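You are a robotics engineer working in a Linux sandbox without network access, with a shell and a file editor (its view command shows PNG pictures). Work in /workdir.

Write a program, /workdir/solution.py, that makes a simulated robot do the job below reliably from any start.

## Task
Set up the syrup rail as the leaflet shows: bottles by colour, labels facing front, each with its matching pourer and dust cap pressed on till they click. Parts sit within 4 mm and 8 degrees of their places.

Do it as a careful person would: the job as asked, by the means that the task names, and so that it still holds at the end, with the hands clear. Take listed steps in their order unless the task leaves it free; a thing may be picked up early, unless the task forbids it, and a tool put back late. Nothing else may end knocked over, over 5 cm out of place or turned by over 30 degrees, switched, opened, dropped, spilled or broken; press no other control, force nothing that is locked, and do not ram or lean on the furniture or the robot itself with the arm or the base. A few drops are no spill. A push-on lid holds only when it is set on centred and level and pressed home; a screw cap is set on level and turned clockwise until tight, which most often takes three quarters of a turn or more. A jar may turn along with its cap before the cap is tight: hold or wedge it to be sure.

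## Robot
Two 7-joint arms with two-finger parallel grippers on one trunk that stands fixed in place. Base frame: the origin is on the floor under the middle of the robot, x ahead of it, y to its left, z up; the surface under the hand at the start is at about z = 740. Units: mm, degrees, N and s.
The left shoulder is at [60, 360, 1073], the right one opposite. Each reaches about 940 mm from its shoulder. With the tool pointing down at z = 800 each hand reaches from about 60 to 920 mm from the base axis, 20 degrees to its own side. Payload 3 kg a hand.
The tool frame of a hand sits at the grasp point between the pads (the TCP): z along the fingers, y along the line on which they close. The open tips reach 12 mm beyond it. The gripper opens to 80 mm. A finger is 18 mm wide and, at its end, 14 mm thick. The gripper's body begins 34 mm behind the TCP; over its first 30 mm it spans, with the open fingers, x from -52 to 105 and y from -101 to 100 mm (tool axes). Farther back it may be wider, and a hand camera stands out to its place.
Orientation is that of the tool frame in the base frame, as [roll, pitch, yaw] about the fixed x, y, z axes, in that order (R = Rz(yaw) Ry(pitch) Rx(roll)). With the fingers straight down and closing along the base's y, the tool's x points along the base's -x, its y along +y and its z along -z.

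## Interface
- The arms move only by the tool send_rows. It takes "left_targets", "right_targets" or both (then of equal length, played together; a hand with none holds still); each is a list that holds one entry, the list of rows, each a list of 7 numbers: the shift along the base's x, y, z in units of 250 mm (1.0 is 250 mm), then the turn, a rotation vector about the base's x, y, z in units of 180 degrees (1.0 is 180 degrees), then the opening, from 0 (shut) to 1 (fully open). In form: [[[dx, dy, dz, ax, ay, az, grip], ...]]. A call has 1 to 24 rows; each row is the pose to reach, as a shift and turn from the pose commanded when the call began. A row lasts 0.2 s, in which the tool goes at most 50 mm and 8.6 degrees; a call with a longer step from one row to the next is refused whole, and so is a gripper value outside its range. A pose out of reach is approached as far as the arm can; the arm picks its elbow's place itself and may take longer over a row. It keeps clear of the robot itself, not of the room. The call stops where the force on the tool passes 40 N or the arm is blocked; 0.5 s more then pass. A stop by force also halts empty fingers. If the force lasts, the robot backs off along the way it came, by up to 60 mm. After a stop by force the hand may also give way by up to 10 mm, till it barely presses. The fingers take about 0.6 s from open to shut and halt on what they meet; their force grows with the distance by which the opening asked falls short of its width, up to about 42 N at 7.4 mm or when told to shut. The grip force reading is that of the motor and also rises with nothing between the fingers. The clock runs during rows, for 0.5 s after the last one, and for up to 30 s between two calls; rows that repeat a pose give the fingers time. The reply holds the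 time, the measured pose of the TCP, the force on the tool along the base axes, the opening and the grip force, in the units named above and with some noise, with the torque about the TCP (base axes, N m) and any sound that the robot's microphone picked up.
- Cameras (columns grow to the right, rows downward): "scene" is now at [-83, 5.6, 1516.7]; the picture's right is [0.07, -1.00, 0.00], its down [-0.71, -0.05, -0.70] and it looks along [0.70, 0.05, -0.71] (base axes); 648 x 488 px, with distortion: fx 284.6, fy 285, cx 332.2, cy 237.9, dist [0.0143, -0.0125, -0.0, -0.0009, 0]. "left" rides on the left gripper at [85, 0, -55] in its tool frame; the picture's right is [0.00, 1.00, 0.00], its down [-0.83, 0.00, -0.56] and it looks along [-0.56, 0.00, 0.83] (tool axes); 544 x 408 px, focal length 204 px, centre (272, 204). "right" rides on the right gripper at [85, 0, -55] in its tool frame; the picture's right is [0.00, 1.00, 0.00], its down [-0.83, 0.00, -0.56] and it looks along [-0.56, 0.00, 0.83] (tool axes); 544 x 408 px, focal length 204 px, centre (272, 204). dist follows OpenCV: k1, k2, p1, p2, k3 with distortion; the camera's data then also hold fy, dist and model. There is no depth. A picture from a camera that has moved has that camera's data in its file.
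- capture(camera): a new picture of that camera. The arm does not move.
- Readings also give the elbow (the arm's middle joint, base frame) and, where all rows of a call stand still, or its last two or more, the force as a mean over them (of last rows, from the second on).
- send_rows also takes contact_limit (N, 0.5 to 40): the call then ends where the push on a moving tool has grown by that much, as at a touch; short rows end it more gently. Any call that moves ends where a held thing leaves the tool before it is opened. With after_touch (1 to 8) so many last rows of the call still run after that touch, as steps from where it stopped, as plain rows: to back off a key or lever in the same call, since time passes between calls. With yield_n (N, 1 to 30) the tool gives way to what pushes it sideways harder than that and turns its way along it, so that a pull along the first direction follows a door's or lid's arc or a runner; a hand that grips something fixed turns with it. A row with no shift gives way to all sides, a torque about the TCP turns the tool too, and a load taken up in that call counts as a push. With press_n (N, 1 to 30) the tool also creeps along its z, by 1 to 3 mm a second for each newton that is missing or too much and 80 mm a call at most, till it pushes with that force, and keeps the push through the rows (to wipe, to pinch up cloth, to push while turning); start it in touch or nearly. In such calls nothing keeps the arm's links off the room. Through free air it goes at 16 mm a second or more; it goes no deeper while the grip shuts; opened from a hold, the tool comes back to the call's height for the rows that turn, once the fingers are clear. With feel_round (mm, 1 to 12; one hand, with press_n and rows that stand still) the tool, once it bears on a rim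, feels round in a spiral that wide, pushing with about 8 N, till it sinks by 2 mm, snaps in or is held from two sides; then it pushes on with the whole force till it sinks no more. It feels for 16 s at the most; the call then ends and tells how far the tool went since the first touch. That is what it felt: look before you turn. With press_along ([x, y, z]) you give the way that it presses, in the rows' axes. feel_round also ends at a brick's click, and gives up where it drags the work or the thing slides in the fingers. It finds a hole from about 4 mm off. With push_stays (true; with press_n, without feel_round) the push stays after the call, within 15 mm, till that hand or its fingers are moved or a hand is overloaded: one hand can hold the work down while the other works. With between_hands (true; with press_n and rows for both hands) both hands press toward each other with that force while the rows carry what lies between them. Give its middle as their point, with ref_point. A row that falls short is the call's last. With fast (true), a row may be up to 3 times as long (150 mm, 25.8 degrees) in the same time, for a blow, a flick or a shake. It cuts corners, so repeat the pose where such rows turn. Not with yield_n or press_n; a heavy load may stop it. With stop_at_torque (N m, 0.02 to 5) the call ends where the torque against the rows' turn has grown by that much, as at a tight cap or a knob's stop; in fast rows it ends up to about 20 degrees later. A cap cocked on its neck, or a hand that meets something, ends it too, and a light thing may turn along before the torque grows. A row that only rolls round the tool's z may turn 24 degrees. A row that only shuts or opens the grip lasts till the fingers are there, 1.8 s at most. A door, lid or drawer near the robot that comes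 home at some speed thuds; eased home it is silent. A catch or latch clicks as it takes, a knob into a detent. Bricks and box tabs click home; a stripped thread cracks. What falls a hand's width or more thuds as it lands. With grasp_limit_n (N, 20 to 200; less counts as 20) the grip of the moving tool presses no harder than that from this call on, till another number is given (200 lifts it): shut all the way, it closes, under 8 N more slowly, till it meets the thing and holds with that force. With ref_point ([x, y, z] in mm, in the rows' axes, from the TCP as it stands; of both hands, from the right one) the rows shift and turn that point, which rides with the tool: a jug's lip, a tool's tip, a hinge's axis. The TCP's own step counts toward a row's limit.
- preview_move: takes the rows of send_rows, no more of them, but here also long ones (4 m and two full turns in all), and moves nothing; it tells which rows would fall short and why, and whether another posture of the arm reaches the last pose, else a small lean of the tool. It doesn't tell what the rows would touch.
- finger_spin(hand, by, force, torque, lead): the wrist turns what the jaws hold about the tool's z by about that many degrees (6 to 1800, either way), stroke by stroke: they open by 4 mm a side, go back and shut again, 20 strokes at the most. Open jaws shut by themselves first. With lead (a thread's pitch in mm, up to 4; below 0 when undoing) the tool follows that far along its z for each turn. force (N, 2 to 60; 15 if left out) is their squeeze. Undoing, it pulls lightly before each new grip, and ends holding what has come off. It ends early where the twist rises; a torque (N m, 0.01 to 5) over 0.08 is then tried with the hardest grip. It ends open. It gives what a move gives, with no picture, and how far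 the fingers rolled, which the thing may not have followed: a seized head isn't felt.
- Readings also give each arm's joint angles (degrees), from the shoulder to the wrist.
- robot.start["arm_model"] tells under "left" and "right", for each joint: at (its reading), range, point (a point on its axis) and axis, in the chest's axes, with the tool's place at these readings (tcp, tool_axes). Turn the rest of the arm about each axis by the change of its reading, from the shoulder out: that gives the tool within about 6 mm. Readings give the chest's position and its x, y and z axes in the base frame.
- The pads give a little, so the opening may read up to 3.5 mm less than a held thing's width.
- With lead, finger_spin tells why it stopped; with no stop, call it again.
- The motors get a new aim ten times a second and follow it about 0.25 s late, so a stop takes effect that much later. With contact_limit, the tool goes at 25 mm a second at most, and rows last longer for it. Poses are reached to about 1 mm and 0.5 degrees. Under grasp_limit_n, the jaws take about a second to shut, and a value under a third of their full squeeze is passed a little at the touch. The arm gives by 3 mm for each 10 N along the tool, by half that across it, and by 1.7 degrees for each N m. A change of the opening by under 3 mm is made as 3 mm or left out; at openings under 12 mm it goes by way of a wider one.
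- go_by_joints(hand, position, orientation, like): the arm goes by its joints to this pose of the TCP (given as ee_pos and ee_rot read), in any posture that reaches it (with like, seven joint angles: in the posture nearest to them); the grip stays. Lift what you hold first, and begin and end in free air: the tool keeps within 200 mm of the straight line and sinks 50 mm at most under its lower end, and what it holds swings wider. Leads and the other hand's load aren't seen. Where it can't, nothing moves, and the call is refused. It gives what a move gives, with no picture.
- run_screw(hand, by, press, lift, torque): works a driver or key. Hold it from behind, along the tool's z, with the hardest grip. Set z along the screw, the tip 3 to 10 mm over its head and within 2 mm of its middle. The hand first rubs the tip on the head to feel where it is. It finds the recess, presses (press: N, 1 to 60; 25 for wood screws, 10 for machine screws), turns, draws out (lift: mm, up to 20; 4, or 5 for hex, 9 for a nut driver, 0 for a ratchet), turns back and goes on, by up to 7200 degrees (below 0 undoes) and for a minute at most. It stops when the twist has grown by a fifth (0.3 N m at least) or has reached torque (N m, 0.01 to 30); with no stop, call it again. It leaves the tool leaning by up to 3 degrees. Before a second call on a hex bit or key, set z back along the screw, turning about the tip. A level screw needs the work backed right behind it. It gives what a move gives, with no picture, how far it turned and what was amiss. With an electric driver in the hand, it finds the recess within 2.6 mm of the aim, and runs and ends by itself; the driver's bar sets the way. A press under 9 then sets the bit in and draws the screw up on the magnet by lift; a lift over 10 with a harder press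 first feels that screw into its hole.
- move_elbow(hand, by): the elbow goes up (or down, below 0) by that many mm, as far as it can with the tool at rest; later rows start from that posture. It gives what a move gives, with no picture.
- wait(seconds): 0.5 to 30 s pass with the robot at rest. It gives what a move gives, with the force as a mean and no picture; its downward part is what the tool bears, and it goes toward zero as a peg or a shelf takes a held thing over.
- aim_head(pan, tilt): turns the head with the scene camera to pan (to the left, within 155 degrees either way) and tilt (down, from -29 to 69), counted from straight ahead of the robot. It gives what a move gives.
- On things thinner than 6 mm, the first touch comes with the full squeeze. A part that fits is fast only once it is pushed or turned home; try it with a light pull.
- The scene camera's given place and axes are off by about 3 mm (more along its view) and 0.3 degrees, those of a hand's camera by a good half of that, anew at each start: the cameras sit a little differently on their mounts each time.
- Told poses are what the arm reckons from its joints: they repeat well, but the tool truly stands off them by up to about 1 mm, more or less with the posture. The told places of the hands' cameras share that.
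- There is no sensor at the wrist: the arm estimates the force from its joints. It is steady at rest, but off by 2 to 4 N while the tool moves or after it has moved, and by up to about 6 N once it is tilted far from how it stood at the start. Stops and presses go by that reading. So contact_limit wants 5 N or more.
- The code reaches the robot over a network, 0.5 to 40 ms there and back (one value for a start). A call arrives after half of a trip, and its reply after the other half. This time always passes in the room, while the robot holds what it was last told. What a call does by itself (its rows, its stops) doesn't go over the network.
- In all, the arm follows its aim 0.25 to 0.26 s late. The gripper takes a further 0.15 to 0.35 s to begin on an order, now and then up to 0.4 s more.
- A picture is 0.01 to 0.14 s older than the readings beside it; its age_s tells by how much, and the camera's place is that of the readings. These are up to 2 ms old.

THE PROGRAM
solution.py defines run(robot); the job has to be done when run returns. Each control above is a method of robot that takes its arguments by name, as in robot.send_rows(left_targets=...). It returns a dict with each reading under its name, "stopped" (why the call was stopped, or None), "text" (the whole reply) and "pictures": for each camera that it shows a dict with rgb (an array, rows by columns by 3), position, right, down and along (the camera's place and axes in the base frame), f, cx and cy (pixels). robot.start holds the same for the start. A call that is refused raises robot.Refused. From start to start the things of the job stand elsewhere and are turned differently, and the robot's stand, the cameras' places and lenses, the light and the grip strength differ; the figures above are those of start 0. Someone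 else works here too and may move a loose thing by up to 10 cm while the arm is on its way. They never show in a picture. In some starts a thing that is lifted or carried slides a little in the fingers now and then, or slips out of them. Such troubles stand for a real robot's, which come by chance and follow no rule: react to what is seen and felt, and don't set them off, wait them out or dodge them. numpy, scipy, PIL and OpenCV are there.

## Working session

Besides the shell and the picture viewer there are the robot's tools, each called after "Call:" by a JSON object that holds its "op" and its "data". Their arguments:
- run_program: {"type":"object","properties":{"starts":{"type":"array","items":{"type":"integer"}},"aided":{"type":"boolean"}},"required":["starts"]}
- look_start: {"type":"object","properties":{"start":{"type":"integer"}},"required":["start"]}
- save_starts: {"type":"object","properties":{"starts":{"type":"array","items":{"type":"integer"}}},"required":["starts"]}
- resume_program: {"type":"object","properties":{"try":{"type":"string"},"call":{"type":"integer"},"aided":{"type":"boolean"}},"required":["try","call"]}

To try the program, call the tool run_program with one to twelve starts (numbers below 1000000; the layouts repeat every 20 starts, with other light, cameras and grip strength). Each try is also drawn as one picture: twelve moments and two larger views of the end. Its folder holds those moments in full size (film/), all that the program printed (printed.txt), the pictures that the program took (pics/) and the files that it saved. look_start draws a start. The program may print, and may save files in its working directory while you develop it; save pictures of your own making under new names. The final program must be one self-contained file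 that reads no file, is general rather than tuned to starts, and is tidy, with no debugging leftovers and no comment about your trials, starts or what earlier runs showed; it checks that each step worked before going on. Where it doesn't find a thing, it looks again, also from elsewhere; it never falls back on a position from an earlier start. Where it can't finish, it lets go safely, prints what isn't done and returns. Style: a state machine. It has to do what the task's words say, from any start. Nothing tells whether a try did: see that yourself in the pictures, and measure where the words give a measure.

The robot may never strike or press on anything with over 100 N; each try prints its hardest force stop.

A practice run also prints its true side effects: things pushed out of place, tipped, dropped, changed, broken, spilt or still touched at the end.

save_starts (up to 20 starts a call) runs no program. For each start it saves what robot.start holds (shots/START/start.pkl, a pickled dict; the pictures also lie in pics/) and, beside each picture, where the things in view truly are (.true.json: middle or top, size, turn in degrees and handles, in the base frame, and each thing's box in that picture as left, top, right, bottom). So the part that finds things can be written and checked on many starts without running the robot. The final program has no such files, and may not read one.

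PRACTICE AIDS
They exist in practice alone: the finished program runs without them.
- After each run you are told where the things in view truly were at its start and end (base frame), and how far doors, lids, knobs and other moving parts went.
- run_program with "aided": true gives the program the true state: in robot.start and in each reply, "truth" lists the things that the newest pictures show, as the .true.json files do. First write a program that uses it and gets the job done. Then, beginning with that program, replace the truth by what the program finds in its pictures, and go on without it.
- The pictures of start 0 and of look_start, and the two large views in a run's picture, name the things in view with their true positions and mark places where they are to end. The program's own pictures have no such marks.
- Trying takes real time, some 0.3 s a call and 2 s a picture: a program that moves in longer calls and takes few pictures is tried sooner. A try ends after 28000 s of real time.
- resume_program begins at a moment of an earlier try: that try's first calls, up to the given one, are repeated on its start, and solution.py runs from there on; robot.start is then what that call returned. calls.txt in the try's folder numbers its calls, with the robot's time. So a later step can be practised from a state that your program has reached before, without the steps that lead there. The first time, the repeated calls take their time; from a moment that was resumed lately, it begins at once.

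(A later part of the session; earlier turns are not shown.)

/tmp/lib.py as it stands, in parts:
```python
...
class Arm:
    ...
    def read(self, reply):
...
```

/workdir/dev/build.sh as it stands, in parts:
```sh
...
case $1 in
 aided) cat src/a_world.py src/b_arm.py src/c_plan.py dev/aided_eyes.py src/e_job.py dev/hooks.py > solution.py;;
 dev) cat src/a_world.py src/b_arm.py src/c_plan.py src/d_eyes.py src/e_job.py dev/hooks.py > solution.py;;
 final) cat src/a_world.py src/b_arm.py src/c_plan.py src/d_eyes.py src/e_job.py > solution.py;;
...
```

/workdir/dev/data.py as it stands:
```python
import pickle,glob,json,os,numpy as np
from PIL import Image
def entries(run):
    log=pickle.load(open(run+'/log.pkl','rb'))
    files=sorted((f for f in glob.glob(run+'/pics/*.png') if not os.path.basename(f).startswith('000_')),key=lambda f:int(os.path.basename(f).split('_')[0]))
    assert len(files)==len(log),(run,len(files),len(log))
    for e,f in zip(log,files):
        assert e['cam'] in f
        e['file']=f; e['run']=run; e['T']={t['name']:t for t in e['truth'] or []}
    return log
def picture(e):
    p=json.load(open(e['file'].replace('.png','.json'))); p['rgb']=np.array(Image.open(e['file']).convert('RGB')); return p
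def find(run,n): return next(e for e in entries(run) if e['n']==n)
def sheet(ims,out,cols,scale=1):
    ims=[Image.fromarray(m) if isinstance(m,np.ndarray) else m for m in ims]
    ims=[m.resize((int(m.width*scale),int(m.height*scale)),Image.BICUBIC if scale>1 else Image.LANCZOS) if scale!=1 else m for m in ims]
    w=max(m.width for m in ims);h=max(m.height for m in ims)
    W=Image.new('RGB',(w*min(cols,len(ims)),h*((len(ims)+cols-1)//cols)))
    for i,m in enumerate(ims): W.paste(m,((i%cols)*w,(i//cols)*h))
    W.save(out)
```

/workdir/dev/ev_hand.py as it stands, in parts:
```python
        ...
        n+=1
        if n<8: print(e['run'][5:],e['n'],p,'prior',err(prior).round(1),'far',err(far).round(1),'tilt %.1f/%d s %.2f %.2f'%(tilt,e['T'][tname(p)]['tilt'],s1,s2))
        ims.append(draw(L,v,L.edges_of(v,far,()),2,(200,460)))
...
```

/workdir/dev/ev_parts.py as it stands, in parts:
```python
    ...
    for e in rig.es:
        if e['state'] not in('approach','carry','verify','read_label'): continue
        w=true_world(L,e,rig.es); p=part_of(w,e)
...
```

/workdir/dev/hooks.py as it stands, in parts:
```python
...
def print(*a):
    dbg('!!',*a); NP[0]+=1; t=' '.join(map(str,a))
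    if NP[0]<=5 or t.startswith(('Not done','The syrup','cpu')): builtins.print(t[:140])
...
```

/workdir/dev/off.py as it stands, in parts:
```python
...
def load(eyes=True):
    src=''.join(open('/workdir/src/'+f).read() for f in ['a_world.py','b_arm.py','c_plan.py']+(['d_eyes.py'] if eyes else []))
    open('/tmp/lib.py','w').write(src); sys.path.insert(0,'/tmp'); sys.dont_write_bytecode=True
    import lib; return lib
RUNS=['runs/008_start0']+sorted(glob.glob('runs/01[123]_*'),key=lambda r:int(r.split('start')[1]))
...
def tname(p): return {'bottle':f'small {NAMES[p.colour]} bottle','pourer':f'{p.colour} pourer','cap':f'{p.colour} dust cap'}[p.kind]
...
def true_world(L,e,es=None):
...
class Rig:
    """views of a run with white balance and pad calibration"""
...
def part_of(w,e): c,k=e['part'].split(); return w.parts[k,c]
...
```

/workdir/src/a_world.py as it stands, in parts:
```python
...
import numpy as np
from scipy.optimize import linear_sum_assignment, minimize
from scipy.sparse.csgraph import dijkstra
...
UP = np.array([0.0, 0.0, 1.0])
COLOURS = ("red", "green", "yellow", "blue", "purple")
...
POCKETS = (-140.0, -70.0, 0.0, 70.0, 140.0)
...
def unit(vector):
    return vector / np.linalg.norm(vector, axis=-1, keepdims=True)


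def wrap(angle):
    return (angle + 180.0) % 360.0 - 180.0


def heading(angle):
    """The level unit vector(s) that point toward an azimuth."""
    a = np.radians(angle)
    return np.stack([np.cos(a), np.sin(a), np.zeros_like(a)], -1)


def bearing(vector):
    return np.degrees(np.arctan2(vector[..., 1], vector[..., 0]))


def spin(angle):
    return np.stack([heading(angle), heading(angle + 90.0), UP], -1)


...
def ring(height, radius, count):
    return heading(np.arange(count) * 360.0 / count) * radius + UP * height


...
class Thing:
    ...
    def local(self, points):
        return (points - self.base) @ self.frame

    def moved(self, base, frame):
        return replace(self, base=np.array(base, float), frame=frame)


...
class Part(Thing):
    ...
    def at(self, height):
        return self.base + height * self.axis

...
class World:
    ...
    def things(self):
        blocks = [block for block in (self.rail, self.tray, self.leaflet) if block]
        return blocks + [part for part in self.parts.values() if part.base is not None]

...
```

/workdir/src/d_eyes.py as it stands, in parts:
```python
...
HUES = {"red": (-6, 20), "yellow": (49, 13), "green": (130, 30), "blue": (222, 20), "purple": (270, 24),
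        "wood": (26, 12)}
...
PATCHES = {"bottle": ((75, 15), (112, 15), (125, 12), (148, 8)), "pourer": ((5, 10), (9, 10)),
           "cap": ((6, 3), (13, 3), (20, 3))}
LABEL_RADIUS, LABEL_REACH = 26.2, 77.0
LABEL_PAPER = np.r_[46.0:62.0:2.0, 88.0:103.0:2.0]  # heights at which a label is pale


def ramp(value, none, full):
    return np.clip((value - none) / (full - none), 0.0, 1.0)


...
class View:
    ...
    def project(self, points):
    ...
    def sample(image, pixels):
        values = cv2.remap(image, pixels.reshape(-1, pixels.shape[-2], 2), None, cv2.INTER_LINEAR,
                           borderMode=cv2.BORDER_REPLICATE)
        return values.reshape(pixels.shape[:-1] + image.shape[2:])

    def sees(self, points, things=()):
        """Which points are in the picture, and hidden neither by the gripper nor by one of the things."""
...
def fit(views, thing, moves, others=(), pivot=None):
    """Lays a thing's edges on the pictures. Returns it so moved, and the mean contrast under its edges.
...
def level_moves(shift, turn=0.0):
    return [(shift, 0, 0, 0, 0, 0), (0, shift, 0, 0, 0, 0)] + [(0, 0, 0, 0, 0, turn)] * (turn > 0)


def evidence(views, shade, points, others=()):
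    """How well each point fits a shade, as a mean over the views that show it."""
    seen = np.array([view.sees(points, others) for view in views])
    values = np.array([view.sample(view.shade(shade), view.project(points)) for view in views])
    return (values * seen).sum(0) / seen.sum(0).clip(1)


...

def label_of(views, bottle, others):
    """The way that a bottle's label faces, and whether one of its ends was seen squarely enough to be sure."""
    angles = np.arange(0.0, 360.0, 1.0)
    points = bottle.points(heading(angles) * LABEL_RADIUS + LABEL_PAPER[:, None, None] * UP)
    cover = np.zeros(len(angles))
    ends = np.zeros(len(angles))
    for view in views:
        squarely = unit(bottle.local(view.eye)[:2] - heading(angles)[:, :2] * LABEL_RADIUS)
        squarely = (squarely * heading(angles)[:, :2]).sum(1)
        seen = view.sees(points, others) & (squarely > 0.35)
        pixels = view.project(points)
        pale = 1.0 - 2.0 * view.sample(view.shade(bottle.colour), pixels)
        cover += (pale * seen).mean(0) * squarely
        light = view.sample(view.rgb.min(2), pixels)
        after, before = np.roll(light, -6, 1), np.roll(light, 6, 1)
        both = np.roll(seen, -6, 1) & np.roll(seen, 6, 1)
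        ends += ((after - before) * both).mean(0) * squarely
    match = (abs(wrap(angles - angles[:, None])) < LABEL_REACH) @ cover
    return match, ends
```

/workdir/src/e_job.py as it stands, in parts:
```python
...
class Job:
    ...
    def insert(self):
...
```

View /workdir/v/a.png

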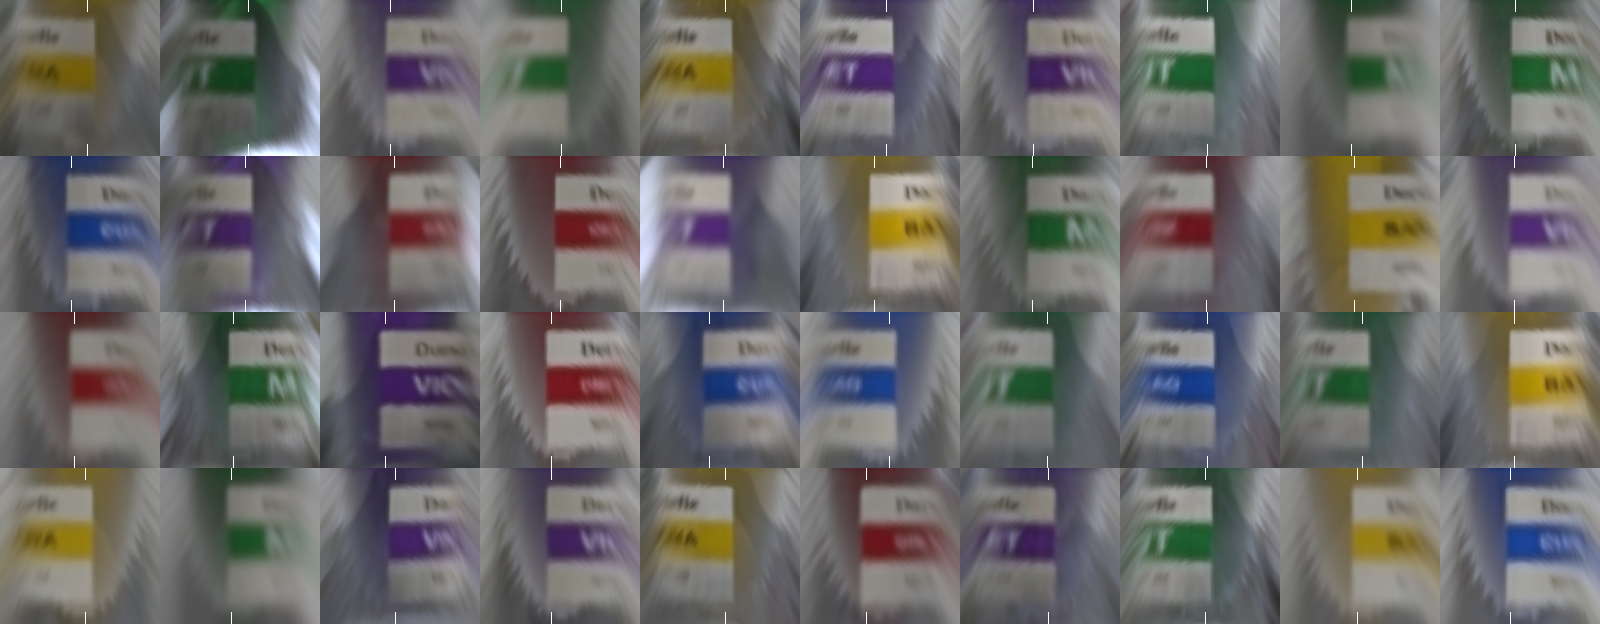

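```bash
cd /workdir; python3 - <<'E'
s=open('src/d_eyes.py').read()
a=s.index('def label_of')
s=s[:a]+'''def label_of(views, bottle, others):
    """The way that a bottle's label faces, and whether one of its ends was seen squarely enough to be sure."""
    angles = np.arange(0.0, 360.0, 0.5)
    points = bottle.points(heading(angles) * LABEL_RADIUS + LABEL_HEIGHTS[:, None, None] * UP)
    cover, slope, ends = np.zeros((3, len(angles)))
    for view in views:
        squarely = (unit(bottle.local(view.eye) * [1, 1, 0] - heading(angles) * LABEL_RADIUS) * heading(angles)).sum(1)
        seen = view.sees(points, others).all(0) & (squarely > 0.4)
        above, band, below = view.sample(view.rgb.min(2), view.project(points)).reshape(3, -1, len(angles)).mean(1)
        stripe = (above + below) / 2 - band
        strength = (np.minimum(above, below) - band) / (above + 0.05)
        cover += (2.0 * ramp(strength, 0.0, 0.3) - 1.0) * squarely * seen
        clear = np.roll(seen, 16) & np.roll(seen, -16) & (squarely > 0.65)
        slope += gaussian_filter1d(stripe, 6.0, order=1, mode="wrap") * clear
        ends += (np.roll(strength, -16) - np.roll(strength, 16)) * clear
    reach = round(2 * LABEL_REACH)
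    match = (abs(wrap(angles - angles[:, None])) < LABEL_REACH) @ cover
    rough = angles[np.argmax(gaussian_filter1d(match, 6.0, mode="wrap"))]
    best = np.argmax((np.roll(slope, reach) - np.roll(slope, -reach)) * (abs(wrap(angles - rough)) < 12.0))
    step = (np.roll(ends, reach) - np.roll(ends, -reach))[best]
    return bottle.facing + (angles[best] if step > 0.15 else rough), step
'''
s=s.replace('''LABEL_RADIUS, LABEL_REACH = 26.2, 77.0
LABEL_PAPER = np.r_[46.0:62.0:2.0, 88.0:103.0:2.0]  # heights at which a label is pale
''','''LABEL_RADIUS, LABEL_REACH = 26.2, 82.0
LABEL_HEIGHTS = np.r_[89.0:101.0:6j, 68.0:82.0:6j, 51.0:62.0:6j]  # on its pale top, coloured band and pale foot
''')
open('src/d_eyes.py','w').write(s)
s=open('src/a_world.py').read()
s=s.replace('from scipy.optimize','from scipy.ndimage import gaussian_filter1d\nfrom scipy.optimize')
open('src/a_world.py','w').write(s)
E
cat > dev/ev_label.py <<'E'
import sys,time; sys.path.insert(0,'dev')
from off import *
L=load(); rng=np.random.default_rng(0)
D=pickle.load(open('/tmp/label.pkl','rb'))
R=[]
for e,v,p,oth,a in D:
    q,s=L.fit([v],p.moved(p.base+[*rng.uniform(-3,3,2),0],L.spin(rng.uniform(0,360))),L.level_moves(7),oth)
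    f,st=L.label_of([v],q,oth); side=np.sign(L.wrap(L.bearing(v.eye-p.base)-p.facing))
    R.append((L.wrap(f-p.facing),side,st,e['state']=='verify',L.COLOURS.index(p.colour)))
    if abs(R[-1][0])>5 or st<0.2: print(e['run'],e['n'],p,np.array(R[-1]),'view %.0f'%L.wrap(L.bearing(v.eye-p.base)-p.facing),'pos',(q.base-p.base)[:2])
R=np.array(R); R=R[R[:,2]>0.15]
for sd in(-1,1):
  for ver in(0,1):
    a=R[(R[:,1]==sd)&(R[:,3]==ver)]; print(sd,ver,len(a),'mean %.2f sd %.2f'%(a[:,0].mean(),a[:,0].std()),'step',np.percentile(a[:,2],[0,10,50]))
for c in range(5):
    a=R[R[:,4]==c]; print(c,'%.2f %.2f'%((a[:,0]*a[:,1]).mean(),(a[:,0]*a[:,1]).std()),a[:,2].min())
E
python3 dev/ev_label.py
```

```text
-1 0 81 mean -0.14 sd 0.56 step [0.8  0.85 0.95]
-1 1 60 mean -1.03 sd 0.58 step [0.62 0.71 0.86]
1 0 36 mean 0.23 sd 0.55 step [0.83 0.87 0.93]
1 1 55 mean 1.09 sd 0.66 step [0.5  0.61 0.8 ]
0 0.54 0.68 0.6248222589492798
1 0.62 0.77 0.643367350101471
2 0.59 0.76 0.7951762676239014
3 0.74 0.74 0.7684016823768616
4 0.56 0.72 0.5017040967941284
```

```bash
cd /workdir; sed -i 's/LABEL_REACH = 26.2, 82.0/LABEL_REACH = 26.2, 82.5/' src/d_eyes.py; cat >> src/d_eyes.py <<'E'


def patch_of(part):
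    return np.vstack([ring(height, radius, 6) for height, radius in PATCHES[part.kind]])


def colouring(views, part, others):
    """The share of a part's coloured patch that has its colour; 1 if too little of it is in view to tell."""
    points = part.points(patch_of(part))
    seen = np.any([view.sees(points, others) for view in views], 0)
    return evidence(views, part.colour, points, others)[seen].mean() if seen.mean() > 0.3 else 1.0
E
cat > dev/ev_neg.py <<'E'
import sys,time; sys.path.insert(0,'dev')
from off import *
L=load(); rng=np.random.default_rng(0); R={}; LB=[]
for r in RUNS[int(sys.argv[1])::2]:
    rig=Rig(L,r)
    for e in rig.es:
        if e['state'] not in('approach','carry','verify','read_label'): continue
        w=true_world(L,e,rig.es); p=part_of(w,e)
        if e['state']=='carry':
            if p.kind=='bottle' or not w.below(p).done: continue
            if np.linalg.norm((p.base-w.below(p).base)[:2])>20: continue
            p=w.below(p)
        if tname(p) not in e['T']: continue
        v=rig.view(e); others=[t for t in w.things() if t is not p]
        for neg in (0,1):
            d=L.heading(rng.uniform(0,360))*(rng.uniform(10,45) if neg else rng.uniform(0,5))
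            q,s=L.fit([v],p.moved(p.base+d,p.frame),L.level_moves(9),others)
            R.setdefault((p.kind,e['state']),[]).append([np.linalg.norm(q.base-p.base),s,L.colouring([v],q,others),np.linalg.norm(q.base-p.base-d),neg,RUNS.index(r),e['n']])
        if e['state']=='read_label':
            for b in w.parts.values():
                if b.kind=='bottle' and tname(b) in e['T']:
                    o=[t for t in w.things() if t is not b]
                    f,st=L.label_of([v],b,o); LB.append((L.wrap(f-b.facing),st,np.linalg.norm(b.base-v.eye),L.colouring([v],b,o)))
pickle.dump((R,LB),open('/tmp/neg%s.pkl'%sys.argv[1],'wb'))
E
python3 dev/ev_neg.py 0 & (sleep 3; python3 dev/ev_neg.py 1); wait
cat > /tmp/s2.py <<'E'
import pickle,numpy as np
np.set_printoptions(precision=2,suppress=True,linewidth=200)
A=[pickle.load(open('/tmp/neg%d.pkl'%i,'rb')) for i in(0,1)]
for k in sorted(A[0][0]):
    a=np.array(A[0][0][k]+A[1][0][k]); p=a[a[:,4]==0]; n=a[(a[:,4]==1)&(a[:,0]>4)]
    print(k,len(p),'pos s',np.percentile(p[:,1],[0,3,50]),'c',np.percentile(p[:,2],[0,3,50]),'| neg',len(n),'s',np.percentile(n[:,1],[50,95,100]),'c',np.percentile(n[:,2],[50,95,100]), 'pass',((n[:,1]>0.2)&(n[:,2]>0.4)).sum(),((n[:,1]>0.2)&(n[:,2]>0.4)&(n[:,3]<8)).sum())
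b=np.array(A[0][1]+A[1][1]); print(len(b))
for t in(0.15,0.3,0.4,0.5): a=b[b[:,1]>t]; print(t,len(a),np.percentile(abs(a[:,0]),[50,95,99,100]))
print('colouring',np.percentile(b[:,3],[0,1,5,50]))
E
python3 /tmp/s2.py
```

```text
('bottle', 'approach') 127 pos s [0.27 0.3  0.35] c [0.48 0.5  0.59] | neg 106 s [0.14 0.3  0.35] c [0.25 0.76 0.92] pass 8 3
('bottle', 'carry') 110 pos s [0.26 0.27 0.33] c [0.44 0.47 0.58] | neg 80 s [0.16 0.24 0.3 ] c [0.23 0.73 1.  ] pass 11 2
('bottle', 'read_label') 123 pos s [0.31 0.32 0.39] c [0.44 0.67 0.7 ] | neg 101 s [0.16 0.23 0.29] c [0.34 0.92 0.97] pass 11 1
('bottle', 'verify') 244 pos s [0.25 0.27 0.37] c [0.43 0.52 0.67] | neg 185 s [0.17 0.27 0.33] c [0.27 0.74 0.95] pass 23 4
('cap', 'approach') 96 pos s [0.31 0.36 0.45] c [1. 1. 1.] | neg 38 s [0.   0.02 0.03] c [0.   0.13 1.  ] pass 0 0
('cap', 'verify') 95 pos s [0.28 0.35 0.52] c [0.99 1.   1.  ] | neg 49 s [0.03 0.29 0.32] c [0.2 1.  1. ] pass 14 4
('pourer', 'approach') 113 pos s [0.37 0.39 0.47] c [0.81 0.83 0.83] | neg 84 s [0.05 0.13 0.5 ] c [0.08 0.55 1.  ] pass 1 0
('pourer', 'carry') 95 pos s [0.43 0.48 0.57] c [0.83 0.83 0.88] | neg 75 s [0.05 0.17 0.19] c [0.33 0.82 0.92] pass 0 0
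('pourer', 'verify') 113 pos s [0.41 0.48 0.57] c [0.83 0.83 0.85] | neg 93 s [0.07 0.15 0.2 ] c [0.27 0.9  1.  ] pass 1 0
615
0.15 263 [  1.     9.45  86.57 154.5 ]
0.3 258 [  1.     7.    86.65 154.5 ]
0.4 249 [  1.     6.1   80.78 154.5 ]
0.5 235 [  1.     5.    51.74 154.5 ]
colouring [0.34 0.49 0.59 0.86]
```

```bash
cd /workdir; cat > /tmp/s3.py <<'E'
import sys,time; sys.path.insert(0,'dev')
from off import *
L=load(); ims=[]; R=[]
for r in RUNS:
    rig=Rig(L,r); vs=[rig.view(e) for e in rig.es[:3]]; w=true_world(L,rig.es[3],rig.es)
    for c in L.COLOURS:
        b=w.parts['bottle',c]; o=[t for t in w.things() if t is not b]
        f,st=L.label_of(vs,b,o); R.append((L.wrap(f-b.facing),st))
    for e in rig.es:
        if e['state']!='read_label': continue
        w=true_world(L,e,rig.es); v=rig.view(e)
        for b in w.parts.values():
            if b.kind=='bottle' and tname(b) in e['T']:
                o=[t for t in w.things() if t is not b]
                f,st=L.label_of([v],b,o)
                if st>0.35 and abs(L.wrap(f-b.facing))>6:
                    print(r,e['n'],b,'%.0f %.2f'%(L.wrap(f-b.facing),st),'dist %.0f'%np.linalg.norm(b.at(75)-v.eye),'off axis %.0f'%np.degrees(np.arccos(L.unit(b.at(75)-v.eye)@v.axes[2])),'elev %.0f'%np.degrees(np.arcsin(L.unit(v.eye-b.at(75))[2])))
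R=np.array(R); print(np.percentile(abs(R[:,0]),[50,75,90,95,100]),(R[:,1]>0.35).mean())
E
python3 /tmp/s3.py
```

```text
runs/008_start0 97 red bottle -7 0.77 dist 560 off axis 48 elev 21
runs/011_start1 97 purple bottle 88 0.73 dist 383 off axis 26 elev 33
runs/012_start8 19 green bottle -10 0.39 dist 255 off axis 43 elev 55
runs/012_start8 70 yellow bottle -6 0.45 dist 576 off axis 36 elev 21
runs/012_start9 22 green bottle 154 0.68 dist 388 off axis 30 elev 32
runs/012_start11 142 green bottle -126 0.45 dist 349 off axis 27 elev 35
runs/012_start13 20 green bottle -9 0.53 dist 280 off axis 40 elev 48
runs/012_start13 134 green bottle -10 0.58 dist 448 off axis 30 elev 27
runs/013_start14 135 green bottle -86 0.37 dist 422 off axis 29 elev 28
runs/013_start15 22 yellow bottle 7 0.92 dist 266 off axis 32 elev 51
runs/013_start16 49 purple bottle -7 0.64 dist 616 off axis 50 elev 19
runs/013_start18 50 yellow bottle 10 0.44 dist 274 off axis 30 elev 48
runs/013_start18 102 yellow bottle -9 0.42 dist 329 off axis 52 elev 37
runs/013_start19 108 red bottle 10 0.39 dist 329 off axis 25 elev 46
runs/013_start21 103 purple bottle 74 0.97 dist 386 off axis 25 elev 33
runs/013_start28 19 green bottle -8 0.75 dist 251 off axis 44 elev 55
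[  3.    5.5  15.8  61.2 177.5] 0.72
```

```bash
cd /workdir; cat > dev/ev_tags.py <<'E'
import sys,time; sys.path.insert(0,'dev')
from off import *
L=load(); ims=[]
TAG=np.array([[(x+dx,-38.5,z) for dx in np.linspace(-22,22,9) for z in(14,18,26,30)] for x in L.POCKETS])
for r in RUNS:
    rig=Rig(L,r); vs=[rig.view(e) for e in rig.es[:5]]; w=true_world(L,rig.es[6],rig.es); rail=true_world(L,rig.es[3]).rail
    oth=[t for t in w.things() if t is not w.rail]
    out=[]; row=[]
    for V in(vs[:3],vs[3:4],vs[4:5]):
        q,s=L.fit(V,rail,L.level_moves(6,2),oth)
        res=[]
        for turn in(0,180):
            b=q.moved(q.base,L.spin(q.facing+turn))
            res.append(np.array([L.evidence(V,c,b.points(TAG),oth+[b]).mean(1) for c in L.COLOURS]))
        out.append('%s off %.2f back %.2f s %.2f |'%((np.diag(res[0])*10).astype(int),(res[0]-np.diag(np.diag(res[0]))).max(),res[1].max(),s))
        for v in V[:2]:
            pts=q.points(np.array([[(x,-38,z) for x in np.arange(-180,180,1.)] for z in np.arange(50,-6,-1.)]))
            row.append(np.clip(v.sample(v.rgb,v.project(pts))*200,0,255).astype(np.uint8))
    ims+=row
    print('%-8s'%r[9:],'%4.0f'%rail.facing,*out)
sheet(ims,'v/a.png',4)
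E
python3 dev/ev_tags.py
```

```text
start0    170 [0 0 4 3 0] off 0.00 back 0.00 s 0.47 | [2 0 8 6 0] off 0.00 back 0.00 s 0.65 | [6 1 9 8 3] off 0.00 back 0.00 s 0.63 |
start1   -159 [3 0 7 5 1] off 0.00 back 0.00 s 0.51 | [6 1 9 8 2] off 0.00 back 0.00 s 0.65 | [6 1 9 8 2] off 0.00 back 0.00 s 0.59 |
start2    -63 [6 0 9 6 0] off 0.00 back 0.00 s 0.51 | [8 2 9 7 0] off 0.00 back 0.00 s 0.55 | [7 1 9 8 2] off 0.00 back 0.00 s 0.58 |
start3     94 [0 0 0 0 0] off 0.00 back 0.00 s 0.47 | [0 0 2 1 0] off 0.00 back 0.00 s 0.67 | [1 0 9 6 0] off 0.00 back 0.00 s 0.63 |
start3     94 [0 0 0 0 0] off 0.00 back 0.00 s 0.47 | [0 0 1 1 0] off 0.00 back 0.00 s 0.66 | [2 0 9 5 0] off 0.00 back 0.00 s 0.63 |
start4     -6 [5 1 5 5 2] off 0.00 back 0.00 s 0.46 | [8 1 9 7 1] off 0.00 back 0.00 s 0.53 | [9 3 9 9 5] off 0.00 back 0.00 s 0.59 |
start5     25 [3 0 6 0 0] off 0.00 back 0.00 s 0.49 | [8 2 9 8 1] off 0.00 back 0.00 s 0.66 | [7 2 9 9 4] off 0.00 back 0.00 s 0.70 |
start6    154 [0 0 0 0 0] off 0.00 back 0.00 s 0.50 | [7 1 9 8 1] off 0.00 back 0.00 s 0.68 | [5 1 9 8 3] off 0.00 back 0.00 s 0.62 |
start7    -91 [7 1 9 8 3] off 0.00 back 0.00 s 0.55 | [8 2 9 9 3] off 0.00 back 0.00 s 0.59 | [7 1 9 9 4] off 0.00 back 0.00 s 0.60 |
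start8    -83 [6 0 8 6 1] off 0.00 back 0.00 s 0.48 | [7 1 9 6 1] off 0.00 back 0.00 s 0.56 | [5 0 9 7 2] off 0.00 back 0.00 s 0.56 |
start9     -9 [6 1 9 7 1] off 0.00 back 0.00 s 0.51 | [8 2 9 8 2] off 0.00 back 0.00 s 0.56 | [9 3 9 9 5] off 0.00 back 0.00 s 0.60 |
start10   -89 [5 1 9 8 3] off 0.00 back 0.00 s 0.51 | [8 2 9 9 2] off 0.00 back 0.00 s 0.62 | [7 1 9 9 3] off 0.00 back 0.00 s 0.58 |
start11   -93 [6 1 9 8 2] off 0.00 back 0.00 s 0.53 | [5 1 8 6 1] off 0.00 back 0.00 s 0.52 | [4 0 9 7 1] off 0.00 back 0.00 s 0.53 |
start12  -101 [5 1 8 7 2] off 0.00 back 0.00 s 0.48 | [6 1 9 7 1] off 0.00 back 0.00 s 0.55 | [3 0 9 7 1] off 0.00 back 0.00 s 0.51 |
start13   171 [0 0 6 4 0] off 0.00 back 0.00 s 0.53 | [7 1 9 7 1] off 0.00 back 0.00 s 0.63 | [5 0 9 1 2] off 0.00 back 0.00 s 0.59 |
start14   -98 [7 1 9 8 2] off 0.00 back 0.00 s 0.49 | [8 2 9 8 2] off 0.00 back 0.00 s 0.57 | [6 1 9 8 2] off 0.00 back 0.00 s 0.57 |
start15    96 [0 0 0 0 0] off 0.00 back 0.00 s 0.52 | [6 1 9 6 0] off 0.00 back 0.00 s 0.66 | [4 0 9 7 1] off 0.00 back 0.00 s 0.71 |
start16     2 [4 1 4 5 0] off 0.00 back 0.00 s 0.49 | [9 2 9 8 1] off 0.00 back 0.00 s 0.58 | [3 0 8 5 1] off 0.00 back 0.00 s 0.63 |
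start17    27 [8 1 9 6 1] off 0.00 back 0.00 s 0.47 | [6 0 9 7 1] off 0.00 back 0.00 s 0.64 | [8 2 9 9 3] off 0.00 back 0.00 s 0.72 |
start18  -164 [2 0 5 4 1] off 0.00 back 0.00 s 0.52 | [8 2 9 8 1] off 0.00 back 0.00 s 0.62 | [6 1 9 8 3] off 0.00 back 0.00 s 0.61 |
start19   -95 [6 1 9 8 3] off 0.00 back 0.00 s 0.52 | [8 2 9 7 1] off 0.00 back 0.00 s 0.59 | [6 1 9 8 3] off 0.00 back 0.00 s 0.59 |
start21  -159 [3 0 7 6 1] off 0.03 back 0.00 s 0.49 | [7 1 9 8 1] off 0.00 back 0.00 s 0.62 | [6 1 9 8 2] off 0.00 back 0.00 s 0.59 |
start23    94 [0 0 0 0 0] off 0.00 back 0.00 s 0.50 | [6 1 9 5 0] off 0.00 back 0.00 s 0.67 | [3 0 9 7 0] off 0.00 back 0.00 s 0.69 |
start28   -83 [6 2 8 7 3] off 0.00 back 0.00 s 0.45 | [6 1 8 6 1] off 0.00 back 0.00 s 0.53 | [4 0 9 7 2] off 0.00 back 0.00 s 0.53 |
start30   -89 [5 0 8 7 2] off 0.00 back 0.00 s 0.49 | [7 2 9 8 1] off 0.00 back 0.00 s 0.56 | [6 1 9 8 3] off 0.00 back 0.00 s 0.58 |
```

View /workdir/v/a.png

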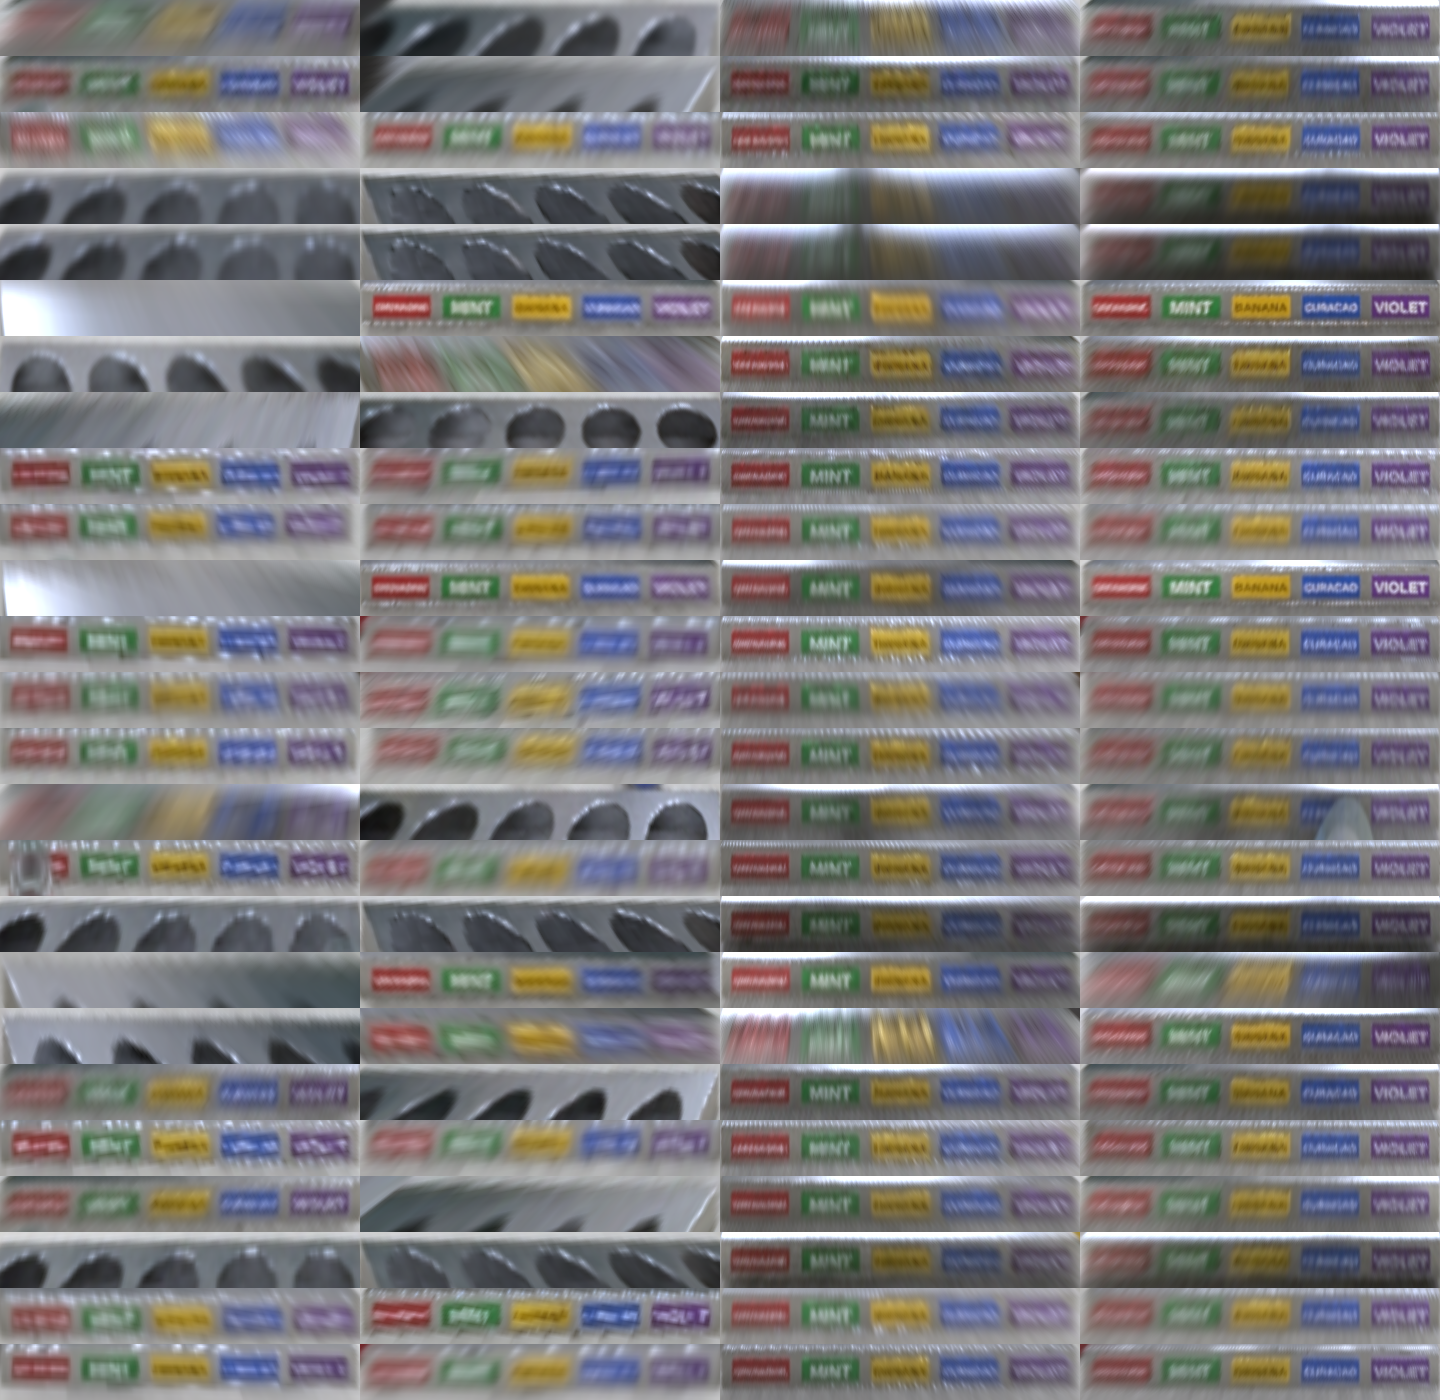

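```bash
cd /workdir; cat >> src/d_eyes.py <<'E'


def tags_of(views, rail, others):
    """The place of each colour's tag on the rail's -y side, and how distinct the faintest one is."""
    points = rail.points(TAG_POINTS + np.outer(POCKETS, [1, 0, 0])[:, None])
    sums = sum((view.sample(view.rgb, view.project(points)) * view.sees(points, [rail, *others])[..., None]).sum(1)
               for view in views)
    tints = unit(sums + 1.0) @ heading(np.array([0.0, 120.0, 240.0]))
    matches = heading(np.array([HUES[colour][0] for colour in COLOURS], float)) @ (tints - tints.mean(0)).T
    _, order = linear_sum_assignment(matches, maximize=True)
    return {colour: POCKETS[i] for colour, i in zip(COLOURS, order)}, matches[range(len(order)), order].min()
E
python3 - <<'E'
s=open('src/d_eyes.py').read()
s=s.replace('''LABEL_RADIUS, LABEL_REACH''','''TAG_POINTS = np.array(list(itertools.product(np.linspace(-22, 22, 9), [-38.5], (14, 18, 26, 30))))
LABEL_RADIUS, LABEL_REACH''',1)
open('src/d_eyes.py','w').write(s)
E
cat > dev/ev_tags.py <<'E'
import sys,time; sys.path.insert(0,'dev')
from off import *
L=load(); R=[]
for r in RUNS:
    rig=Rig(L,r); vs=[rig.view(e) for e in rig.es[:5]]; w=true_world(L,rig.es[6],rig.es); rail=true_world(L,rig.es[3]).rail
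    oth=[t for t in w.things() if t is not w.rail]; row=[]
    for V in(vs[:3],vs[3:4],vs[4:5],vs[:4]):
        q,s=L.fit(V,rail,L.level_moves(6,2),oth)
        a,b=[L.tags_of(V,q.moved(q.base,L.spin(q.facing+turn)),oth) for turn in(0,180)]
        row+=[a[1]*(1 if a[0]==w.pockets else -1),b[1]]
    R.append(row)
R=np.array(R); print(np.sort(R[:,::2],0)[:9].T); print(np.sort(R[:,1::2],0)[-3:].T)
E
python3 dev/ev_tags.py
cat > dev/ev_rail.py <<'E'
import sys,time; sys.path.insert(0,'dev')
from off import *
L=load(); R=[]; rng=np.random.default_rng(0); T=[]; N=[]
for r in RUNS:
    rig=Rig(L,r); w0=true_world(L,rig.es[6],rig.es)
    ref,_=L.fit([rig.view(e) for e in rig.es[3:5]],w0.rail,L.level_moves(6,2),[t for t in w0.things() if t is not w0.rail])
    e=rig.es[5]; w=true_world(L,e,rig.es); v=rig.view(e)
    tr,s=L.fit([v],w.tray.moved(w.tray.base+[*rng.uniform(-7,7,2),0],w.tray.frame),L.level_moves(12,4))
    loc=np.array([tr.local(p.base) for p in w.parts.values() if p.kind!='bottle']); T.append([s,*loc[:5].mean(0),*loc[5:].mean(0),*loc[:5].std(0)[:2]])
    for e in rig.es:
        if e['state']!='carry' or 'bottle' not in e['part']: continue
        w=true_world(L,e,rig.es); p=part_of(w,e); v=rig.view(e); oth=[t for t in w.things() if t is not w.rail]
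        q,s=L.fit([v],ref.moved(ref.base+[*rng.uniform(-3,3,2),0],ref.frame),L.level_moves(8,2),oth)
        k=(w.pockets[p.colour],0,0); F=L.spin(L.bearing(e['arm']['axes'][:,1])-90)
        R.append([*(F.T@(q.points(k)-ref.points(k)))[:2],*(F.T@(q.points(k)-w.rail.points(k)))[:2],L.wrap(q.facing-ref.facing),s])
        q,s=L.fit([v],ref.moved(ref.base+L.heading(rng.uniform(0,360))*rng.uniform(20,100),ref.frame),L.level_moves(8,2),oth); N.append(s)
R=np.array(R); print(len(R),'mean',R.mean(0),'sd',R.std(0)); print(R.min(0),R.max(0)); print('neg',np.percentile(N,[50,90,97,100]))
T=np.array(T); print('tray',T.mean(0),T.std(0),T.min(0),T.max(0),sep='\n')
E
python3 dev/ev_rail.py
```

```text
[[0.   0.   0.   0.   0.   0.06 0.07 0.08 0.08]
 [0.04 0.04 0.07 0.09 0.1  0.1  0.1  0.1  0.1 ]
 [0.09 0.09 0.1  0.1  0.1  0.11 0.11 0.11 0.11]
 [0.04 0.04 0.08 0.09 0.1  0.1  0.1  0.1  0.1 ]]
[[0. 0. 0.]
 [0. 0. 0.]
 [0. 0. 0.]
 [0. 0. 0.]]
125 mean [ 0.16  0.06  0.05 -0.13  0.04  0.6 ] sd [0.79 0.75 0.76 0.87 0.16 0.08]
[-2.51 -2.07 -1.32 -2.01 -0.42  0.42] [1.34 3.01 2.29 2.98 0.86 0.84]
neg [0.17 0.43 0.59 0.77]
tray
[  0.46   0.65  30.04  24.     0.59 -31.97  24.    73.55   0.27]
[0.03 0.89 0.68 0.   0.81 0.7  0.   0.14 0.09]
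[  0.4   -0.73  28.37  24.    -0.62 -33.45  24.    73.24   0.04]
[  0.51   1.99  31.44  24.     2.03 -30.28  24.    73.75   0.45]
```

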